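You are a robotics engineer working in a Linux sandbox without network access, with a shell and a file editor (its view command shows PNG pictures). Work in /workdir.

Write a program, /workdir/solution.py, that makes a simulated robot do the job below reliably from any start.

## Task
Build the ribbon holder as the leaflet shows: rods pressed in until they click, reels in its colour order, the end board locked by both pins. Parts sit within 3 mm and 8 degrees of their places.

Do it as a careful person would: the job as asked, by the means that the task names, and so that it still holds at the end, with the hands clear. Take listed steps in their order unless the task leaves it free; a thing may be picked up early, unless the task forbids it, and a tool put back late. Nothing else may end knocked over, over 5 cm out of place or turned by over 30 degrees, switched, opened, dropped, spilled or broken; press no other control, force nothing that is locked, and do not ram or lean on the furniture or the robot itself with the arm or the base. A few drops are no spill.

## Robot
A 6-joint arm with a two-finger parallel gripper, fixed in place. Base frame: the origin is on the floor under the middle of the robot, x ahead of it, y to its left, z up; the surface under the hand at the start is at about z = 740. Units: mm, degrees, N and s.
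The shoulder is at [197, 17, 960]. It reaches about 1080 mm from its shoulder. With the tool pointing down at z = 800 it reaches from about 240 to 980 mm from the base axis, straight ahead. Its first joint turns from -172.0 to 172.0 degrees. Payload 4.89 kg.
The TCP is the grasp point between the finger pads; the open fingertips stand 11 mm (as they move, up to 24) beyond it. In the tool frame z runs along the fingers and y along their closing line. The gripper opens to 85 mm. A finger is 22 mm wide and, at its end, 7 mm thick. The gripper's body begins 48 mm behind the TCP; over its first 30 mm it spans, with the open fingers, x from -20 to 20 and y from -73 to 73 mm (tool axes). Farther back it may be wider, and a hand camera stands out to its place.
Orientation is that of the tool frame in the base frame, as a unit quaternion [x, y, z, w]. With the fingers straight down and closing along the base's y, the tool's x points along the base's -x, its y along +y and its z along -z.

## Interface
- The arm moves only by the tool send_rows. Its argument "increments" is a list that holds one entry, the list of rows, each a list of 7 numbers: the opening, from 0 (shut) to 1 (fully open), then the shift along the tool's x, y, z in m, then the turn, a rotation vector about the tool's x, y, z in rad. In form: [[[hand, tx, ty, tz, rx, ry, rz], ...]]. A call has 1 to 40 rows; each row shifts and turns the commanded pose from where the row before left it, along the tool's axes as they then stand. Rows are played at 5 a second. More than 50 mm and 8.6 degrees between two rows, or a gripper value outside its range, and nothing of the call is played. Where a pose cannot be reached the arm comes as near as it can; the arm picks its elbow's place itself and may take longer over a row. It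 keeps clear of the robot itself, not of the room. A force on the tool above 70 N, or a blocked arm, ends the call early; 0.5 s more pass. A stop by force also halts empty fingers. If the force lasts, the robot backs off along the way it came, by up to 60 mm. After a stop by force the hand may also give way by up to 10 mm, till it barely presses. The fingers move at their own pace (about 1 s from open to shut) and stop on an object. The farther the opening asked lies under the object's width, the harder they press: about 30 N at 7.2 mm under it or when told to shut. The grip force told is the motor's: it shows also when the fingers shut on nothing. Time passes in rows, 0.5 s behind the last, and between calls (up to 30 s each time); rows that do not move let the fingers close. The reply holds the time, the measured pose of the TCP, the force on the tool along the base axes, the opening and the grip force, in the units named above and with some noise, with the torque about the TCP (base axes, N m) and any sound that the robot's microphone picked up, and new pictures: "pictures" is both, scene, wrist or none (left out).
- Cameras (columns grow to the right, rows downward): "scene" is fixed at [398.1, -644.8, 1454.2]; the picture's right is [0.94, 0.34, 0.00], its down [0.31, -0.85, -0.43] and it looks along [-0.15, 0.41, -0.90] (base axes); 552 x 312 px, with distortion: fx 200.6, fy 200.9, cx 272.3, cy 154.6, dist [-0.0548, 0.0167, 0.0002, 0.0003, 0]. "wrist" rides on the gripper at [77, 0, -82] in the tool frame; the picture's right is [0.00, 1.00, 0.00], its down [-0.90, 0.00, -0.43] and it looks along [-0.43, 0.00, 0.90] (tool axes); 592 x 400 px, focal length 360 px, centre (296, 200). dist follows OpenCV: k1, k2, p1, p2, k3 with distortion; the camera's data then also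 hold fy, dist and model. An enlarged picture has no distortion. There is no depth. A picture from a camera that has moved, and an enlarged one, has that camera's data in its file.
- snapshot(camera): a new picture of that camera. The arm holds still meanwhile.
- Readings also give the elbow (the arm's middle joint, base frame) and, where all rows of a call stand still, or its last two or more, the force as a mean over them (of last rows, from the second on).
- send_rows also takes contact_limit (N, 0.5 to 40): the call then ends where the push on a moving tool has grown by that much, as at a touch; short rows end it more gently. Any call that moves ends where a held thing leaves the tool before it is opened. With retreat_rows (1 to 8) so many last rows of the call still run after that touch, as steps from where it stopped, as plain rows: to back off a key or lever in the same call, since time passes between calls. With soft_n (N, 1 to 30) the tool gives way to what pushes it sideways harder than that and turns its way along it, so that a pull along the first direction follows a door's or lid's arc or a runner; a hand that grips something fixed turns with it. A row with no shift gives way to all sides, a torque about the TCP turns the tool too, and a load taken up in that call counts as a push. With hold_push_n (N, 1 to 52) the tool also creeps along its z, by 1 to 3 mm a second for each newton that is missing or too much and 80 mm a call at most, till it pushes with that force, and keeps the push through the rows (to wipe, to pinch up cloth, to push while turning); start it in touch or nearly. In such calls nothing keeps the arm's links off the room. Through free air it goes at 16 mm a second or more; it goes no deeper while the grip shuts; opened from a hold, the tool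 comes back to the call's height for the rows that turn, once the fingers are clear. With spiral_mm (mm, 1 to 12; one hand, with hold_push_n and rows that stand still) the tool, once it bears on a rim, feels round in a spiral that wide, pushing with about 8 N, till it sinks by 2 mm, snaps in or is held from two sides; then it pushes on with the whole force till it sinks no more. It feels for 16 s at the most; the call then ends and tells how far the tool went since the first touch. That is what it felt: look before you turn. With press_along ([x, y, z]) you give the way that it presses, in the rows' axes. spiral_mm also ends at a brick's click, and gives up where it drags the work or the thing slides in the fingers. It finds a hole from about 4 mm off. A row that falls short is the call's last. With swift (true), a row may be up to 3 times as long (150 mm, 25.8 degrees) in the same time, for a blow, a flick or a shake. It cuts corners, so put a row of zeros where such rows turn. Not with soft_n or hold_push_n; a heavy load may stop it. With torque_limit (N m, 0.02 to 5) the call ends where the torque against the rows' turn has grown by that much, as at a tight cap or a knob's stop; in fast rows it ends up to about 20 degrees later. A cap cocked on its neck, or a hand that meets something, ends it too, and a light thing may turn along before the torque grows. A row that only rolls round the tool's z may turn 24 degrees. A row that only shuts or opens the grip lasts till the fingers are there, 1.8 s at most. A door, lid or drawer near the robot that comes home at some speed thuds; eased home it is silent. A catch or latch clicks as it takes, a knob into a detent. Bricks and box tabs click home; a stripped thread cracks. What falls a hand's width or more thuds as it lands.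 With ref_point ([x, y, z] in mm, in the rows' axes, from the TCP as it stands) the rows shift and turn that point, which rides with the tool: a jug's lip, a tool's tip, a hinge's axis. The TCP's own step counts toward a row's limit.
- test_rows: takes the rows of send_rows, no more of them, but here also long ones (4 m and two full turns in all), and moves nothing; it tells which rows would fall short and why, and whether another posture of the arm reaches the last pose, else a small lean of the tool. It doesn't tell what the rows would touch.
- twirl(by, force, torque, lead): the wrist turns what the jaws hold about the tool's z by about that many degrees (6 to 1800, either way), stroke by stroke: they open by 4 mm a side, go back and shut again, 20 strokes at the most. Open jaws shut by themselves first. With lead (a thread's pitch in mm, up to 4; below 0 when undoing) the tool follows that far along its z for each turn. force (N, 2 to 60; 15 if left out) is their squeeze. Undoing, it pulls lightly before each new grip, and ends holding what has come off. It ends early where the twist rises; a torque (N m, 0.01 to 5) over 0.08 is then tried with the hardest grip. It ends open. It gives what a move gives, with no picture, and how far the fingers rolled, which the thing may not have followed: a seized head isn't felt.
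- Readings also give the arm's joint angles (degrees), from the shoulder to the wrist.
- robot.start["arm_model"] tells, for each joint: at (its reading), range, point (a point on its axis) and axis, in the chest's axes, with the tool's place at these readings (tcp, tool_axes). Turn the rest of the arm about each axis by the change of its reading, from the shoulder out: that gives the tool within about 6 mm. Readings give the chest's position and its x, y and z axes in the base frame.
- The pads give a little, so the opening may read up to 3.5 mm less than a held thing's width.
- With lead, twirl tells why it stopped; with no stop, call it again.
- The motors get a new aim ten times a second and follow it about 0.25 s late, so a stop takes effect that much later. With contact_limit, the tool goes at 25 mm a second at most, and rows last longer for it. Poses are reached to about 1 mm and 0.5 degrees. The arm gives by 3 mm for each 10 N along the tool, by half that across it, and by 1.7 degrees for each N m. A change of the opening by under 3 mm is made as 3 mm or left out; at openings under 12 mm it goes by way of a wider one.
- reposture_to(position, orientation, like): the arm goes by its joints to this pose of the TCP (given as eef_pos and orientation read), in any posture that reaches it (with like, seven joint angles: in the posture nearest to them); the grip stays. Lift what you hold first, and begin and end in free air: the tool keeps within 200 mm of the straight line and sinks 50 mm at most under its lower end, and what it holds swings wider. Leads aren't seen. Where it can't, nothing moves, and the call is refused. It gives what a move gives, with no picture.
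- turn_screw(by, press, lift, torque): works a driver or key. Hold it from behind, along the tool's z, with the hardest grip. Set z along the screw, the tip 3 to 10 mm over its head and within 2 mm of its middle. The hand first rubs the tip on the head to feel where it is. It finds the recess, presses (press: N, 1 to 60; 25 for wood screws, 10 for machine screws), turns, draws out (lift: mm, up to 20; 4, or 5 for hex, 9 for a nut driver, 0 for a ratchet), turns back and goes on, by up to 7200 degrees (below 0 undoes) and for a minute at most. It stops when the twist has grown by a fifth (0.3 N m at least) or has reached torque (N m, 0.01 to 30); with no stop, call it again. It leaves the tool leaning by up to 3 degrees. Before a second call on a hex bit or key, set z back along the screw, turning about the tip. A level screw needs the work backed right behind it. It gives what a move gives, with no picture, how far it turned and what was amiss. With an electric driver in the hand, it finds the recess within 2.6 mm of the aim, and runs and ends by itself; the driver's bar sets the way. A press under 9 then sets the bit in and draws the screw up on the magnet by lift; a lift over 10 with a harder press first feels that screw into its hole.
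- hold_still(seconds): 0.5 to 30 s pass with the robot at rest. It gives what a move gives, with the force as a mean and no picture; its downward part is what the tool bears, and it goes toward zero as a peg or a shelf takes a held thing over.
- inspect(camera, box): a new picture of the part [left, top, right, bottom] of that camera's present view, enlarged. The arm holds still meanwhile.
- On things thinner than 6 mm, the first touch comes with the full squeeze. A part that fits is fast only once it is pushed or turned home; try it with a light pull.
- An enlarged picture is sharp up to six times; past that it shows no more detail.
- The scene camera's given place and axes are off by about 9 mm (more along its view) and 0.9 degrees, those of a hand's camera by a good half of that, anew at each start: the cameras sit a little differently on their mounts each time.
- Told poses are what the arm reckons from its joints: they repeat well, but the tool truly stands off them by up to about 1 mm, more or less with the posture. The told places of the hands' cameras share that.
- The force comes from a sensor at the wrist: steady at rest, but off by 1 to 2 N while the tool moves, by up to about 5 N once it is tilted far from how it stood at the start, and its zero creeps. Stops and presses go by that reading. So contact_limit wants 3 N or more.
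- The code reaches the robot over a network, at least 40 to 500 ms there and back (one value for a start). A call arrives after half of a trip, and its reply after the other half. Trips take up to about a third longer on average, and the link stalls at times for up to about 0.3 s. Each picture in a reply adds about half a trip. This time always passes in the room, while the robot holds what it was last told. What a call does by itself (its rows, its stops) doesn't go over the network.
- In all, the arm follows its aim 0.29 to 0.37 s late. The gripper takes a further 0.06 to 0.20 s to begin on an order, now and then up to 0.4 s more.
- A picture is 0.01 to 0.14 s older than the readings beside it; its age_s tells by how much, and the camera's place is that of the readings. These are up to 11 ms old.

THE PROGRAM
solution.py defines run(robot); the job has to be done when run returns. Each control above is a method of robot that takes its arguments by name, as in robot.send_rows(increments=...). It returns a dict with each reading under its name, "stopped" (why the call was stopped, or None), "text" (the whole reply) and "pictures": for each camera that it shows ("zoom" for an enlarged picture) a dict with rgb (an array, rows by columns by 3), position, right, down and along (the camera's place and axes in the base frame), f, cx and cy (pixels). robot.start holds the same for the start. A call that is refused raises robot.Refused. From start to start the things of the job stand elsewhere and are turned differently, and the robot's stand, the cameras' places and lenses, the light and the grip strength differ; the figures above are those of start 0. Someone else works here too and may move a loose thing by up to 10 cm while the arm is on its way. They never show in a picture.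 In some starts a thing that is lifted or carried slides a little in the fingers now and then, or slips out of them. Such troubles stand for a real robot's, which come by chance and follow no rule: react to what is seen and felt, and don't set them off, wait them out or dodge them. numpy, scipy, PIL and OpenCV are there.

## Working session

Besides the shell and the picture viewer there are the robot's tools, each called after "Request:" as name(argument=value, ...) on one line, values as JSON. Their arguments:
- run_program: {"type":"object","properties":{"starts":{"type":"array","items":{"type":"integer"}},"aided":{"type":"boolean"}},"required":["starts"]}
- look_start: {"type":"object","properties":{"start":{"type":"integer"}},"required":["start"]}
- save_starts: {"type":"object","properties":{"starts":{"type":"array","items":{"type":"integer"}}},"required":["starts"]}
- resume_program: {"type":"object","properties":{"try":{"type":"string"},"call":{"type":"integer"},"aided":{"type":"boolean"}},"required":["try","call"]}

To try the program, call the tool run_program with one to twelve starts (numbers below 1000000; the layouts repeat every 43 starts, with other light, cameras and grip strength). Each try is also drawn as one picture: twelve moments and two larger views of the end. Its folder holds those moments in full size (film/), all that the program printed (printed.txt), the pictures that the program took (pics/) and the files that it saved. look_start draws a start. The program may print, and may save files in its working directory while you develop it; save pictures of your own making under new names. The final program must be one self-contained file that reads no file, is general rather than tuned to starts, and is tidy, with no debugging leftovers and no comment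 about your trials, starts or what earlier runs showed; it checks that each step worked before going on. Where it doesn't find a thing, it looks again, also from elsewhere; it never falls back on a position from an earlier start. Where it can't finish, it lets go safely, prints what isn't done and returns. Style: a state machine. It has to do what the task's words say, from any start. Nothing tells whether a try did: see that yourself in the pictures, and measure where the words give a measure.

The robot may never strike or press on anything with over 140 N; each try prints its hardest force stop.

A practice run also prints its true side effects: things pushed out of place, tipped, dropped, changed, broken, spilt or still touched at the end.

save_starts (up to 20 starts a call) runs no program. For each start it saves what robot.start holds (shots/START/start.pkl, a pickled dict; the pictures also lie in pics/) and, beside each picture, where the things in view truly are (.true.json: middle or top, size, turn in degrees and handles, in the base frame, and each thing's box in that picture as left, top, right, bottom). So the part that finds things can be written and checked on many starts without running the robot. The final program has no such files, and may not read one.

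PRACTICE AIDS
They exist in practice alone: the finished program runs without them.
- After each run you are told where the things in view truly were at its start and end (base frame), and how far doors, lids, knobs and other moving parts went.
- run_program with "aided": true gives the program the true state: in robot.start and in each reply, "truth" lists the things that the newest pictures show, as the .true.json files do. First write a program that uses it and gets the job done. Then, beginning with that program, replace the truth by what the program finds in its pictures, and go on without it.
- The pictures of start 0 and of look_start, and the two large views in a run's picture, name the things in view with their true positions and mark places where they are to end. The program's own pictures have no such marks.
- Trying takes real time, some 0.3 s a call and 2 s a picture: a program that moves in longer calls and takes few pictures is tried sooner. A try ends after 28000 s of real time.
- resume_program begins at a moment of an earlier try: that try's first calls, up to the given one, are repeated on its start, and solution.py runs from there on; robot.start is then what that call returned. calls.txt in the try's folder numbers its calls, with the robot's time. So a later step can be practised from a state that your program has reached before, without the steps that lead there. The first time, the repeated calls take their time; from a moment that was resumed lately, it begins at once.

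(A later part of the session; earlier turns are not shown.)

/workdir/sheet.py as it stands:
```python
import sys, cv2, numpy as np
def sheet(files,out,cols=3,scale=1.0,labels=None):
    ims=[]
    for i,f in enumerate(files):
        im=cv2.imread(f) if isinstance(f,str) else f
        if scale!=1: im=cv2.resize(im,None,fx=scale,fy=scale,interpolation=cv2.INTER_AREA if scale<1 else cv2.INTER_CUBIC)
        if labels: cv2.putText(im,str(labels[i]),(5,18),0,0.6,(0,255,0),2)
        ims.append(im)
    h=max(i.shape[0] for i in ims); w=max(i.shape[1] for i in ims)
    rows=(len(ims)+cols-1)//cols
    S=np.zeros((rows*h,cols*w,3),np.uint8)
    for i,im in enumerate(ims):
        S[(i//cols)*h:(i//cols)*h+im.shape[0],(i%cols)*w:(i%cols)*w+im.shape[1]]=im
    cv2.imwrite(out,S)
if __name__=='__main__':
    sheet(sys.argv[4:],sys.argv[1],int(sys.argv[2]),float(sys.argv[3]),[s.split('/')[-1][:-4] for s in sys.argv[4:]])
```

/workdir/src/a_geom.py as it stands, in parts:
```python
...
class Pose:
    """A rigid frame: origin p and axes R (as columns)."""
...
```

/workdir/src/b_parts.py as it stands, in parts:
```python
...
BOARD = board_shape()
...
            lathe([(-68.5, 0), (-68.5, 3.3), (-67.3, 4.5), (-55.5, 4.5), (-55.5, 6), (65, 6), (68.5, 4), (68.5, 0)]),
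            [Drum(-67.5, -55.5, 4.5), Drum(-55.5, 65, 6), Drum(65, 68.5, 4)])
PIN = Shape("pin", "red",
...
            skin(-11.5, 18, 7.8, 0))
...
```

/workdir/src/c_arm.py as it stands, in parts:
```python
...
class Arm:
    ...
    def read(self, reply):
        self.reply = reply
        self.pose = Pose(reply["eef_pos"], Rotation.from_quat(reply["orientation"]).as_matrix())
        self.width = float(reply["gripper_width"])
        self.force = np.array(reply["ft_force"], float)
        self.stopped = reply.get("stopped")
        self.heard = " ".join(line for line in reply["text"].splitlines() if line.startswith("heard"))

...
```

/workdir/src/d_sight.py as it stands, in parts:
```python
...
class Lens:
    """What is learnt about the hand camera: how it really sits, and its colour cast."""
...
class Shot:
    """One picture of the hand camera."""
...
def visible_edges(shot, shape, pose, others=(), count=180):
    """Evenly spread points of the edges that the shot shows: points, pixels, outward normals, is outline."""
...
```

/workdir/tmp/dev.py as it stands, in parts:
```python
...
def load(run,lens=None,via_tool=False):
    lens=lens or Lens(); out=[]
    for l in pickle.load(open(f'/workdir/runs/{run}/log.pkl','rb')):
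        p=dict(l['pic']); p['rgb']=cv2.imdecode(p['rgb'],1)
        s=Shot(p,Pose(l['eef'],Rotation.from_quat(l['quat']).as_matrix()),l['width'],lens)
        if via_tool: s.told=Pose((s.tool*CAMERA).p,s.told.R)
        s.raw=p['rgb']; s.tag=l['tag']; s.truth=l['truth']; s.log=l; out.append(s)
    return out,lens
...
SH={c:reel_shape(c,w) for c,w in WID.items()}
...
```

```bash
cd /workdir && cut -c1-260 runs/015_start7/trace.txt | grep -v -e next_step
```

```text
[0s c0] seek_holder 
[3s c2] calibrate 
[17s c14] survey 
     discover board white (array([445.3, -11.3,  51.2]), 1, array([-57.2,  -3.5,  -0. ]))
     discover reel purple (array([-78.9,  13.6,  35.8]), 3, array([-55.8,  12.9,   0.7]))
     discover reel orange (array([-258.5,  -36. ,   34.9]), 2, array([-56. ,  12.3,  -0.4]))
     discover reel pink (array([-140.3,   28.2,   35.9]), 2, array([-55.9,  12.8,   0.3]))
     discover reel red (array([-197.8,   40.8,   36.1]), 2, array([-55.9,  12.5,  -0.1]))
     discover reel yellow (array([-117.2,  -67.9,   35.7]), 3, array([-56. ,  12.3,  -0.6]))
     discover reel green (array([-256.6,   54.1,   35.4]), 2, array([-55.9,  12.8,  -0.2]))
     discover reel blue (array([-187.9,  -51.7,   35.4]), 2, array([-55.9,  12.5,  -0.3]))
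     discover rod pale wood (array([347.4, -71.3,  30.9]), 2, array([-57.2,  -3.4,  -0.1]))
     discover rod pale wood (array([341.5, -19.5,  30.5]), 2, array([-57.2,  -3.8,  -0.1]))
     discover pin red (array([358.7,  41.5,  27.8]), 2, array([-0.6,  0.5, 57.3]))
     discover pin red (array([221.8, -11. ,  23.2]), 2, array([ 0.4, -0.6, 57.3]))
[27s c20] locate far rod
     confirm True rod [351.2 -70.9  31.6] moved [3.9 0.2] axis [-57.2  -3.4  -0.3] true-est [-0.3  0.2 -0.8] tilt 90
[38s c22] approach far rod
     confirm True rod [352.1 -70.6  31.4] moved [0.9 0.4] axis [57.2  3.6 -0. ] true-est [-1.1 -0.1 -0.6] tilt 90
[41s c24] take far rod
     rows 9 lim 5 tcp [347.2 -70.5  47.4] F [-0.1  0.2  1. ] w 34.0  []
[48s c28] carry far rod
     measure 0.99 shift [-2.1 -0.5  0.4] turn [ 0.1 -0.1 -0.3] holder [0.1 0.5 0.1] w 11.5 true-est [ 0.6 -0.1  0.1] tilt 90
[52s c30] fit_rod far rod
     rows 3 lim 6 tcp [63.  38.4 68.5] F [0.3 0.4 0.1] w 11.5 stopped in row 3: the force on the tool changed by as much as was asked; the commanded pose now lies on the ro []
     rows 6 lim 26 tcp [52.4 37.9 68.2] F [15.3 -1.6  2.2] w 11.5  ['heard: snap']
[57s c33] let_go far rod
[61s c36] check far rod
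     confirm True rod [56.1 38.2 51.9] moved [0.7 0.2] axis [57.3 -0.   0.6] true-est [ 0.5 -0.2  0.2] tilt 90
[62s c38] locate near rod
     confirm True rod [347.6 -18.9  31.7] moved [6.2 0.3] axis [-57.2  -3.5   0.1] true-est [-0.3  0.2 -0.6] tilt 90
[66s c40] approach near rod
     confirm True rod [350.2 -18.8  31.7] moved [2.6 0. ] axis [57.2  3.5 -0.1] true-est [-2.9  0.1 -0.6] tilt 90
[69s c42] take near rod
     rows 9 lim 5 tcp [345.5 -19.1  47.7] F [0.3 0.4 0.9] w 34.4  []
[76s c46] carry near rod
     measure 0.97 shift [-3.  -0.4  0.7] turn [ 0.1 -0.2 -0.2] holder [-0.3  0.5  0.6] w 11.5 true-est [ 1.  -0.6 -0.2] tilt 89
[80s c48] fit_rod near rod
     rows 3 lim 6 tcp [ 59.3 -37.8  69.5] F [ 0.4  0.2 -0.9] w 11.5  []
     rows 4 lim 26 tcp [ 52.9 -37.9  68.3] F [14.5 -0.8  0.4] w 11.5  ['heard: snap']
[84s c51] let_go near rod
[88s c54] check near rod
     confirm True rod [ 57.5 -37.8  51.7] moved [2.3 0.1] axis [57.3 -0.1  0.5] true-est [-1.3 -0.2 -0. ] tilt 90
[90s c56] locate purple reel
     confirm True reel [-78.3  14.6  35.9] moved [1.2 0.9] axis [-55.8  13.2  -0.2] true-est [ 0.8  0.3 -0. ] tilt 90
[92s c58] approach purple reel
     confirm True reel [-78.4  15.1  35.4] moved [0.7 0.9] axis [-55.9  12.5  -0.5] true-est [ 0.9 -0.2  0.4] tilt 90
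[94s c60] take purple reel
     rows 9 lim 5 tcp [-73.3  14.1  43.4] F [1.4 1.1 0.7] w 70.8  []
[102s c64] carry purple reel
     measure 0.87 shift [-0.8 -0.4 -0.3] turn [ 0.1  0.9 -0.1] holder [ 0.   0.3 -0. ] w 53.5 true-est [ 0.5 -0.4 -0.5] tilt 90
[106s c66] fit_reel purple reel
     rows 26 lim 8 tcp [24.1 39.3 59.1] F [1.7 1.4 0.5] w 53.5  []
[113s c68] let_go purple reel
[117s c71] check purple reel
     confirm True reel [18.1 38.7 49.4] moved [2.8 0.2] axis [57.3  0.1  0.1] true-est [ 1.5 -0.4  1.7] tilt 90
[119s c73] locate orange reel
     confirm True reel [-257.7  -35.1   35.9] moved [1.6 0.7] axis [-55.9  12.6   0.2] true-est [-0.2  0.2 -0.6] tilt 90
[122s c75] approach orange reel
     confirm True reel [-257.9  -34.2   35. ] moved [1.3 0.4] axis [-56.   12.3  -0.1] true-est [ 0.1 -0.8  0.3] tilt 90
[124s c77] take orange reel
     rows 9 lim 5 tcp [-252.9  -35.    43.2] F [1.3 0.8 1.1] w 70.0  []
[131s c81] carry orange reel
     measure 0.86 shift [-0.6 -0.5  0.2] turn [ 0.   1.6 -0.1] holder [-0.2  0.2 -0.1] w 53.5 true-est [ 0.6 -0.1 -0.5] tilt 90
[136s c83] fit_reel orange reel
     rows 19 lim 8 tcp [56.9 39.5 59.4] F [2.1 1.2 1.2] w 53.5  []
[142s c85] let_go orange reel
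[146s c88] check orange reel
     confirm True reel [50.9 38.3 50.4] moved [1.7 0.3] axis [57.3  0.1  0.1] true-est [ 0.8 -0.3  0.7] tilt 90
[148s c90] locate pink reel
     confirm True reel [-140.1   28.8   35.1] moved [1.  0.5] axis [-55.9  12.7  -0.1] true-est [ 0.7 -0.5  0.8] tilt 90
[150s c92] approach pink reel
     confirm True reel [-140.    28.8   35.5] moved [0.5 0.7] axis [-55.9  12.4  -0.1] true-est [ 0.6 -0.5  0.3] tilt 90
[152s c94] take pink reel
     rows 9 lim 5 tcp [-136.7   28.5   43.4] F [1.1 0.8 0.9] w 70.0  []
[159s c98] carry pink reel
     measure 0.78 shift [ 0.2 -0.5 -0.8] turn [-0.2  0.5 -0.5] holder [-0.3  0.3  0.2] w 53.2 true-est [ 1.  -1.  -0.1] tilt 90
[164s c100] fit_reel pink reel
     rows 12 lim 8 tcp [89.7 39.2 60.1] F [1.2 0.8 0.1] w 53.2  []
[168s c102] let_go pink reel
[172s c105] check pink reel
     confirm True reel [85.6 38.3 50.5] moved [2.1 0.2] axis [57.3 -0.1  0.1] true-est [ 1.1 -0.4  0.6] tilt 90
[174s c107] locate red reel
     confirm True reel [-197.5   42.    35.4] moved [1.4 0.6] axis [-55.9  12.8  -0.5] true-est [ 1.1 -0.3  0.5] tilt 90
[176s c109] approach red reel
     confirm True reel [-197.2   42.2   36.3] moved [1.  0.3] axis [-55.9  12.6  -0.6] true-est [ 0.8 -0.5 -0.4] tilt 90
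[178s c111] take red reel
     rows 9 lim 5 tcp [-193.2   41.5   44.9] F [1.3 0.7 0.8] w 70.0  []
[185s c115] carry red reel
     measure 0.9 shift [-0.3 -0.5  0.8] turn [-0.   0.1 -0. ] holder [-0.7  0.4  0.4] w 53.5 true-est [ 1.2 -0.8 -0.1] tilt 90
[190s c117] fit_reel red reel
     rows 26 lim 8 tcp [ 18.5 -38.9  60.8] F [1.7 1.  0.8] w 53.5  []
[197s c119] let_go red reel
[201s c122] check red reel
     confirm True reel [ 15.2 -38.2  49.4] moved [3.  0.2] axis [57.3 -0.1  0. ] true-est [1.  0.5 1.2] tilt 90
[203s c124] locate yellow reel
     confirm True reel [-117.2  -67.2   36.2] moved [0.9 0.4] axis [-55.9  12.4  -0.2] true-est [ 0.1  0.4 -1. ] tilt 90
[205s c126] approach yellow reel
     confirm True reel [-117.4  -66.4   34.8] moved [1.6 0.5] axis [-55.9  12.8  -0.1] true-est [ 0.4 -0.4  0.4] tilt 90
[207s c128] take yellow reel
     rows 9 lim 5 tcp [-109.9  -68.1   43.1] F [1.7 0.8 1.1] w 70.0  []
[214s c132] carry yellow reel
     measure 0.88 shift [-0.9 -0.5  0.1] turn [0.  1.3 0.2] holder [-0.6  0.3  0.5] w 53.5 true-est [ 0.5 -0.5 -0.5] tilt 90
[218s c134] fit_reel yellow reel
     rows 21 lim 8 tcp [ 48.8 -39.5  59.1] F [2.  0.7 0.7] w 53.5  []
[224s c136] let_go yellow reel
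[228s c139] check yellow reel
     confirm True reel [ 42.7 -37.7  52. ] moved [1.8 0.2] axis [57.3  0.1 -0.1] true-est [-0.6 -0.2 -1.4] tilt 90
[230s c141] locate green reel
     confirm True reel [-255.9   54.9   35.8] moved [1.2 0.5] axis [-55.8  13.2  -0.1] true-est [0.6 0.1 0. ] tilt 90
[233s c143] approach green reel
     confirm True reel [-255.8   55.5   35.6] moved [0.7 0.5] axis [-55.9  12.7  -0.1] true-est [ 0.6 -0.5  0.2] tilt 90
[235s c145] take green reel
     rows 9 lim 5 tcp [-249.5   54.4   44.2] F [0.9 0.7 0.7] w 70.0  []
[242s c149] carry green reel
     measure 0.73 shift [-2.6 -0.4  2.8] turn [-0.2  5.8 -0.1] holder [-0.9  0.2  0.3] w 53.5 true-est [ 3.2 -0.7  1.5] tilt 90
[247s c151] fit_reel green reel
     rows 16 lim 8 tcp [115.3 -39.9  59.5] F [-8.7  1.8 -2.8] w 53.5 stopped in row 9: the force on the tool changed by as much as was asked; the commanded pose now lies on the ro []
[251s c153] let_go green reel
[255s c156] check green reel
     confirm True reel [109.6 -38.5  49.2] moved [4.  0.4] axis [57.3 -0.   0.1] true-est [0.6 0.2 1.5] tilt 90
[257s c158] locate blue reel
     confirm True reel [-187.6  -51.1   35.8] moved [0.8 0.4] axis [-55.9  12.5   0.1] true-est [ 0.7  0.7 -0.5] tilt 90
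[260s c160] approach blue reel
[260s c160] finish blue reel
cpu 16.899268234
```

View /workdir/runs/015_start7/film.png

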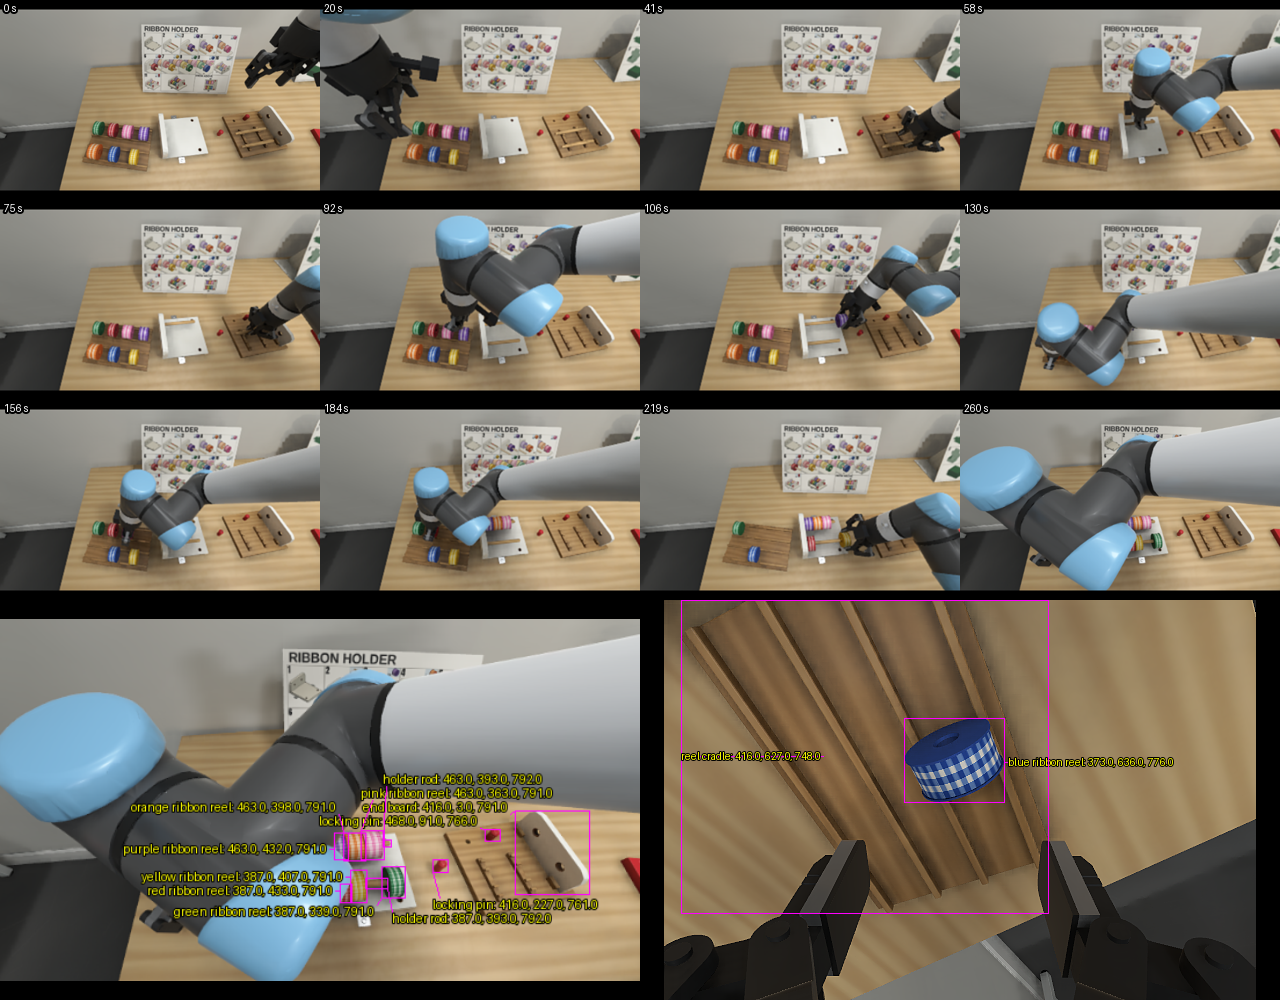

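```bash
cd /workdir && cat >> tmp/dev.py <<'EOF'
def load2(run):
    out=[]
    for l in pickle.load(open(f'/workdir/runs/{run}/log.pkl','rb')):
        p=dict(l['pic']); p['rgb']=cv2.imdecode(p['rgb'],1)
        out.append((l,p))
    lens=Lens(); lens.mount=Pose(*out[-1][0]['mount']); lens.balance=out[-1][0]['balance']
    shots=[]
    for l,p in out:
        s=Shot(p,Pose(l['eef'],Rotation.from_quat(l['quat']).as_matrix()),l['width'],lens)
        s.raw=p['rgb']; s.tag=l['tag']; s.step=l['step']; s.truth=l['truth']; s.log=l
        s.held=l['held'] and Pose(*l['held']); s.H=l['holder'] and Pose(*l['holder'])
        s.things=[(shape_of(k,c),Pose(p_,R),m) for k,c,p_,R,m in l['things'] or []]
        shots.append(s)
    return shots
def shape_of(kind,colour=None):
    return {'rod':ROD,'pin':PIN,'board':BOARD}.get(kind) or SH[colour]
def step_shape(name):
    return shape_of(name.split()[1],name.split()[0])
def draw2(s,items,Z=1.5):
    im=cv2.resize(s.raw[...,::-1],None,fx=Z,fy=Z,interpolation=cv2.INTER_CUBIC)
    for shape,pose,*col in items:
        _,px,nr,ol=visible_edges(s,shape,pose)
        for p,o in zip(px,ol): cv2.circle(im,tuple((((p+0.5)*Z-0.5)*4).round().astype(int).tolist()),4,col[0] if col else (0,255,0) if o else (255,255,0),-1,cv2.LINE_AA,2)
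    return im
np.set_printoptions(suppress=True,linewidth=170,precision=1)
EOF
cat > tmp/v12.py <<'EOF'
exec(open('/workdir/tmp/dev.py').read())
sh=load2('015_start7')
ims=[draw2(s,[(step_shape(s.step),s.tool*s.held)],1.35) for s in sh if s.tag=='carry' and s.step.split()[0] in('far','pink','green','yellow')]
sheet(ims,'/workdir/tmp/o.png',2)
EOF
python3 tmp/v12.py
```

```text
(no output)
```

View /workdir/tmp/o.png

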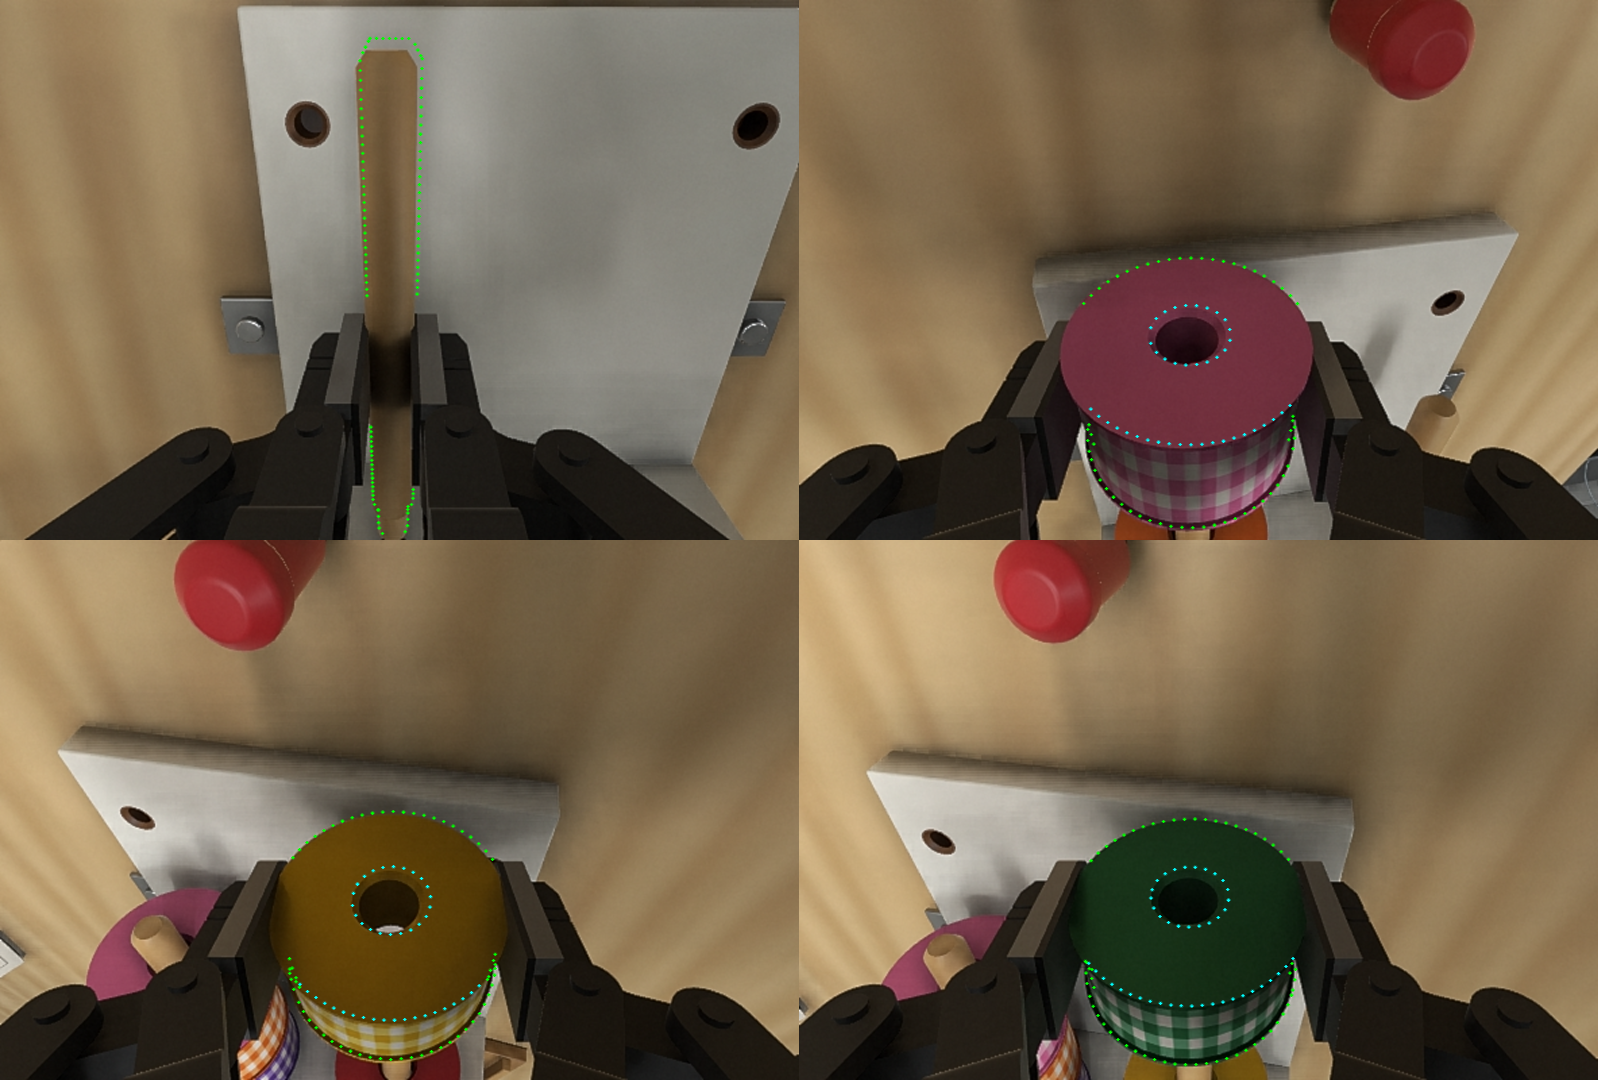

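```bash
cd /workdir; cat build.sh; wc -l src/*.py tmp/tail.py tmp/dev.py; cat src/a_geom.py src/b_parts.py
```

```text
#!/bin/bash
# usage: build.sh [extra files]  -> solution.py
cd /workdir; cat src/[a-y]_*.py "$@" > solution.py; python3 -m py_compile solution.py
  152 src/a_geom.py
  185 src/b_parts.py
  165 src/c_arm.py
  262 src/d_sight.py
  189 src/e_find.py
   90 src/f_room.py
   90 src/g_holds.py
  343 src/h_job.py
   73 tmp/tail.py
   75 tmp/dev.py
 1624 total
import cv2
import numpy as np
from scipy.spatial.transform import Rotation

UP = np.array([0.0, 0.0, 1.0])
TABLE_Z = 740.0


# ---------------------------------------------------------------- geometry

def unit(v):
    v = np.asarray(v, float)
    return v / np.maximum(np.linalg.norm(v, axis=-1, keepdims=True), 1e-12)


def turn(rotvec):
    return Rotation.from_rotvec(rotvec).as_matrix()


def rotvec_of(R):
    return Rotation.from_matrix(R).as_rotvec()


def rot_x(deg):
    c, s = np.cos(np.radians(deg)), np.sin(np.radians(deg))
    return np.array([[1, 0, 0], [0, c, -s], [0, s, c]])


def rot_y(deg):
    c, s = np.cos(np.radians(deg)), np.sin(np.radians(deg))
    return np.array([[c, 0, s], [0, 1, 0], [-s, 0, c]])


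def rot_z(deg):
    c, s = np.cos(np.radians(deg)), np.sin(np.radians(deg))
    return np.array([[c, -s, 0], [s, c, 0], [0, 0, 1]])


def wrap(deg):
    return (deg + 180.0) % 360.0 - 180.0


def heading(v):
    return np.degrees(np.arctan2(v[1], v[0]))


def angle_between(a, b):
    return np.degrees(np.arccos(np.clip(unit(a) @ unit(b), -1, 1)))


def grid(*axes):
    return np.stack(np.meshgrid(*axes, indexing="ij"), -1).reshape(-1, len(axes)).astype(float)


class Pose:
    """A rigid frame: origin p and axes R (as columns)."""

    def __init__(self, p=(0, 0, 0), R=None):
        self.p = np.array(p, float)
        self.R = np.eye(3) if R is None else np.array(R, float)

    def __mul__(self, other):
        return Pose(self.p + self.R @ other.p, self.R @ other.R)

    def inv(self):
        return Pose(-self.R.T @ self.p, self.R.T)

    def at(self, points):
        return np.asarray(points, float) @ self.R.T + self.p

    def local(self, points):
        return (np.asarray(points, float) - self.p) @ self.R

    def shifted(self, shift):
        return Pose(self.p + shift, self.R)

    def toward(self, other, share):
        return Pose(self.p + share * (other.p - self.p), self.R @ turn(share * rotvec_of(self.R.T @ other.R)))

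    def gap(self, other):
        """Distance and angle to another pose."""
        return np.linalg.norm(other.p - self.p), np.degrees(np.linalg.norm(rotvec_of(self.R.T @ other.R)))


class Box:
    def __init__(self, low, high):
        self.middle, self.half = np.add(high, low) / 2.0, np.subtract(high, low) / 2.0

    def distance(self, points):
        q = np.abs(points - self.middle) - self.half
        return np.linalg.norm(np.maximum(q, 0), axis=-1) + np.minimum(q.max(-1), 0)

    def corners(self):
        return self.middle + self.half * grid((-1, 1), (-1, 1), (-1, 1))


class Drum:
    """A cylinder round the x axis."""

    def __init__(self, start, end, radius):
        self.middle, self.half, self.radius = (start + end) / 2.0, (end - start) / 2.0, radius

    def distance(self, points):
        a = np.abs(points[..., 0] - self.middle) - self.half
        b = np.hypot(points[..., 1], points[..., 2]) - self.radius
        return np.hypot(np.maximum(a, 0), np.maximum(b, 0)) + np.minimum(np.maximum(a, b), 0)

    def corners(self):
        side, t = grid((-1, 1), np.arange(16) * np.pi / 8).T
        return np.c_[self.middle + side * self.half, self.radius * np.cos(t), self.radius * np.sin(t)]


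class Wedge:
    """A convex outline in y and z, drawn out along x to either side."""

    def __init__(self, outline, half):
        self.outline, self.half = np.array(outline, float), half
        self.normals = unit((np.roll(self.outline, -1, 0) - self.outline)[:, ::-1] * (1, -1))

    def distance(self, points):
        a = np.abs(points[..., 0]) - self.half
        b = (points[..., 1:] @ self.normals.T - (self.outline * self.normals).sum(1)).max(-1)
        return np.hypot(np.maximum(a, 0), np.maximum(b, 0)) + np.minimum(np.maximum(a, b), 0)

    def corners(self):
        return np.array([(x, y, z) for x in (-self.half, self.half) for y, z in self.outline])


class Body:
    """Solids placed in the room."""

    def __init__(self, solids, pose):
        self.solids, self.pose = solids, pose
        corners = pose.at(np.concatenate([solid.corners() for solid in solids]))
        self.low, self.high = corners.min(0) - 1, corners.max(0) + 1

    def distance(self, points):
        points = self.pose.local(points)
        return np.min([solid.distance(points) for solid in self.solids], axis=0)


def distance_to(bodies, points, limit=30.0):
    """The distance of each point to the nearest body, told up to the limit."""
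    flat = points.reshape(-1, 3)
    nearest = np.full(len(flat), limit)
    if len(flat):
        low, high = flat.min(0) - limit, flat.max(0) + limit
        for body in bodies:
            if np.all(body.low < high) and np.all(body.high > low):
                near = np.all((flat > body.low - limit) & (flat < body.high + limit), 1)
                nearest[near] = np.minimum(nearest[near], body.distance(flat[near]))
    return nearest.reshape(points.shape[:-1])


# ---------------------------------------------------------------- the parts
# Holder frame: the origin is on the table under the middle of the upright's inner face,
# x runs along the rods to their free ends and z points up. Round parts lie along their x.

PLATE_TOP, PLATE_END, HALF_WIDTH, UPRIGHT_TOP = 14.0, 156.0, 78.0, 86.0
ROD_Y, ROD_Z, ROD_END = 38.0, 52.0, 124.0
PIN_X, PIN_Y = 127.0, 62.0
BOARD_X = 111.0
BOARD_OUTLINE = np.array([(-78, -36), (78, -36), (78, 16), (72, 30), (58, 36), (-58, 36), (-72, 30), (-78, 16)], float)

# The leaflet's steps 3 to 9: colour, width, side of the holder, middle along the rod.
REELS = (("purple", 34, 1, 17.8), ("orange", 34, 1, 52.4), ("pink", 34, 1, 87.0),
         ("red", 25, -1, 13.5), ("yellow", 25, -1, 39.4), ("green", 25, -1, 65.4), ("blue", 25, -1, 91.4))

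SMOOTH, CREASE, RIM = 0, 1, 2


def lathe(profile, creases=(), sides=48):
    """Edges of a turned part, as rows (start, end, normal on either side, outward, kind)."""
    t = np.linspace(0, 2 * np.pi, sides + 1)
    ring = np.c_[0 * t, np.cos(t), np.sin(t)]
    radial, axis = unit(ring[:-1] + ring[1:]), np.array([1.0, 0, 0])
    normals = [unit((r0 - r1) * axis + (x1 - x0) * radial) for (x0, r0), (x1, r1) in zip(profile, profile[1:])]
    edges = []
    for k, (x, r) in enumerate(profile[:-1]):
        here, there = x * axis + r * ring, profile[k + 1][0] * axis + profile[k + 1][1] * ring
        for i in range(sides):
            n = normals[k][i]
            edges.append((here[i], there[i], normals[k][i - 1], n, n, SMOOTH))
            if k > 0:
                m = normals[k - 1][i]
                edges.append((here[i], here[i + 1], m, n, m + n, CREASE if k in creases else SMOOTH))
    return edges


def prism(outline, start, end, skip=lambda a, b: False):
    """Edges of a board whose outline in y and z is drawn out along x."""
    axis, edges = np.array([1.0, 0, 0]), []
    corners = np.c_[np.zeros(len(outline)), outline]
    sides = np.roll(corners, -1, 0) - corners
    normals = unit(np.cross(sides, axis))
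    for i, corner in enumerate(corners):
        n, m = normals[i], normals[i - 1]
        edges.append((corner + start * axis, corner + end * axis, m, n, m + n, CREASE))
        for x, face in ((start, -axis), (end, axis)):
            edges.append((corner + x * axis, corner + sides[i] + x * axis, face, n, face + n, CREASE))
    return [edge for edge in edges if not skip(edge[0], edge[1])]


def rim(centre, normal, radius, kind=RIM, sides=24):
    """Edges round a hole in a flat face."""
    normal = np.array(normal, float)
    a = np.array([0.0, 1, 0])
    t = np.linspace(0, 2 * np.pi, sides + 1)[:, None]
    ring = radius * (np.cos(t) * a + np.sin(t) * np.cross(normal, a))
    return [(centre + p, centre + q, normal, normal, -p, kind) for p, q in zip(ring, ring[1:])]


def skin(start, end, radius, woven):
    """Spots over a cylinder's faces and wall: points, normals, areas and whether each is ribbon."""
    spots, axis = [], np.array([1.0, 0, 0])
    for t in np.arange(16) * np.pi / 8:
        out = np.array([0, np.cos(t), np.sin(t)])
        for x, side in ((start, -1), (end, 1)):
            spots += [(x * axis + share * radius * out, side * axis, radius / 4, 0) for share in (0.5, 0.85)]
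        spots += [(x * axis + 0.95 * radius * out, out, (end - start) / 4, woven) for x in np.linspace(start + 3, end - 3, 4)]
    return [np.array(column) for column in zip(*spots)]


class Shape:
    """What a thing looks like (edges and colour) and the room that it takes (solids)."""

    def __init__(self, kind, colour, edges, solids, skin=None):
        self.kind, self.colour, self.solids, self.skin = kind, colour, solids, skin
        self.start, self.end, self.left, self.right, self.outward, self.style = (
            np.array(column, float) for column in zip(*edges))
        self.corners = np.unique(np.round(np.r_[self.start, self.end], 2), axis=0)
        self.extremes = np.concatenate([solid.corners() for solid in solids])
        self.radius = self.corners[:, 1].max()

    def at(self, pose):
        return Body(self.solids, pose)

    def bottom(self, pose):
        return pose.at(self.extremes)[:, 2].min()


def holder_shape():
    plate = np.array([(-78, 0), (78, 0), (78, PLATE_TOP), (-78, PLATE_TOP)], float)
    edges = prism(plate, 0, PLATE_END, lambda a, b: a[0] == b[0] == 0)
    edges += prism(BOARD_OUTLINE + (0, 50), -18, 0, lambda a, b: a[2] == b[2] == PLATE_TOP)
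    for side in (-1, 1):
        edges += rim((PIN_X, side * PIN_Y, PLATE_TOP), UP, 6.05) + rim((0, side * ROD_Y, ROD_Z), (1, 0, 0), 6.7)
    solids = [Box((-18, -78, 0), (PLATE_END, 78, PLATE_TOP)), Box((-18, -78, 0), (0, 78, 66)),
              Box((-18, -70, 0), (0, 70, 80)), Box((-18, -58, 0), (0, 58, UPRIGHT_TOP)),
              Box((42, -101, 0), (66, 101, 4))]
    return Shape("holder", "white", edges, solids)


def board_shape():
    edges = prism(BOARD_OUTLINE, -6, 6)
    for x, y in grid((-6, 6), (-ROD_Y, ROD_Y)):
        edges += rim((x, y, 2), (np.sign(x), 0, 0), 9.0)
    return Shape("board", "white", edges, [Wedge(BOARD_OUTLINE, 6)])


def reel_shape(colour, width):
    h = width / 2.0
    inner = h - 1.2
    edges = lathe([(-h, 0), (-h, 27), (-inner, 27), (-inner, 26.9)], (1,)) + lathe([(-inner, 25.5), (inner, 25.5)])
    edges += lathe([(inner, 26.9), (inner, 27), (h, 27), (h, 0)], (2,))
    for side in (-1, 1):
        edges += rim((side * h, 0, 0), (side, 0, 0), 9.0, CREASE)
    solids = [Drum(-h, h, 25.5), Drum(-h, -inner, 27), Drum(inner, h, 27)]
    return Shape("reel", colour, edges, solids, skin(-h, h, 27, 1))


def leaflet_shape():
    """A folded card: y points to its back, the printed side leans from its foot to the ridge."""
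    outline = np.array([(-96, 0), (96, 0), RIDGE], float)
    return Shape("leaflet", "white", prism(outline, -210, 210), [Wedge(outline, 210)])


RIDGE = (30.0, 265.0)
LEAFLET = leaflet_shape()
HOLDER = holder_shape()
BOARD = board_shape()
ROD = Shape("rod", "pale wood",
            lathe([(-68.5, 0), (-68.5, 3.3), (-67.3, 4.5), (-55.5, 4.5), (-55.5, 6), (65, 6), (68.5, 4), (68.5, 0)]),
            [Drum(-67.5, -55.5, 4.5), Drum(-55.5, 65, 6), Drum(65, 68.5, 4)])
PIN = Shape("pin", "red",
            lathe([(-11.5, 0), (-11.5, 7.8), (10, 7.8), (11.5, 8.75), (16.5, 8.75), (21.5, 4.8), (21.5, 0)]),
            [Drum(-21.5, -11.5, 4), Drum(-11.5, 11.5, 7.8), Drum(11.5, 16.5, 8.75), Drum(16.5, 21.5, 4.8)],
            skin(-11.5, 18, 7.8, 0))


# ---------------------------------------------------------------- the hand

CAMERA = Pose((77, 0, -82), np.array([[0, 1, 0], [-0.9027, 0, -0.4302], [-0.4302, 0, 0.9027]]).T)
FULL_OPENING = 85.0


def fingertip(opening):
    """How far the fingertips stand beyond the TCP."""
    return np.sqrt(57.5 ** 2 - (opening / 2 - 5.65) ** 2) - 33.0


def finger_pieces(opening):
    """The convex pieces of both fingers, each as two rectangles (half x, y from, y to, z) to loft between."""
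    y, z = opening / 2.0, fingertip(opening)
    knuckle_y, knuckle_z = np.interp(opening, (12, 54, 85), (58, 64, 66)), np.interp(opening, (12, 54, 85), (-72, -82, -93))
    link_y, link_z = y + 7 + (6.2 - y) * 0.35, z - 44.5 + (-38.5 - z) * 0.35
    pieces = [((11, y, y + 7.5, z), (11, y, y + 7.5, z - 38)),
              ((7.5, y + 7, y + 13.5, z - 6), (12, y + 1, y + 26, z - 38)),
              ((13.5, y + 1, y + 27, z - 38), (13.5, y + 1, y + 31, z - 52)),
              ((13.5, y + 1, y + 14, z - 40), (17.5, link_y - 8, link_y + 8, link_z)),
              ((17.5, link_y - 8, link_y + 8, link_z), (19.5, 6, 21, -88)),
              ((13.5, y + 17, y + 32, z - 50), (14, knuckle_y - 8, knuckle_y + 7, knuckle_z - 5))]
    return pieces + [tuple((h, -b, -a, z) for h, a, b, z in piece) for piece in pieces]


def loft(piece, counts):
    """Points through a lofted piece."""
    s, t, u = grid(*(np.linspace(0, 1, n) for n in counts)).T
    half, low, high, z = np.outer(piece[0], 1 - u) + np.outer(piece[1], u)
    return np.c_[half * (2 * s - 1), low + (high - low) * t, z]


def hand_points(opening):
    """Points over the fingers, palm, camera and wrist, in the tool frame."""
    points = [loft(piece, (4, 2, 9) if k % 6 < 2 else (4, 2, 5)) for k, piece in enumerate(finger_pieces(opening))]
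    points.append(loft(((15, -20, 20, -49), (19, -44, 44, -90)), (3, 6, 4)))
    points.append(grid((-59, -47, -35), (-18, 0, 18), (-86, -108, -130)))
    points.append(grid((-15, 0, 15), (-16, 0, 16), (0, -14, -28)) @ rot_y(-25.5).T + (77, 0, -84))
    t = np.radians(np.arange(0, 360, 20))
    for radius, z in ((38, -100), (39, -125), (46, -150), (48, -180), (62, -205), (62, -245), (62, -295)):
        points.append(np.c_[radius * np.cos(t), radius * np.sin(t), z + 0 * t])
    return np.concatenate(points)


def hand_down(yaw, pitch=0.0):
    """Tool axes with the fingers down and the camera facing the heading yaw; a pitch lowers the camera."""
    return rot_z(yaw) @ np.diag([-1.0, 1, -1]) @ rot_y(-pitch)
```

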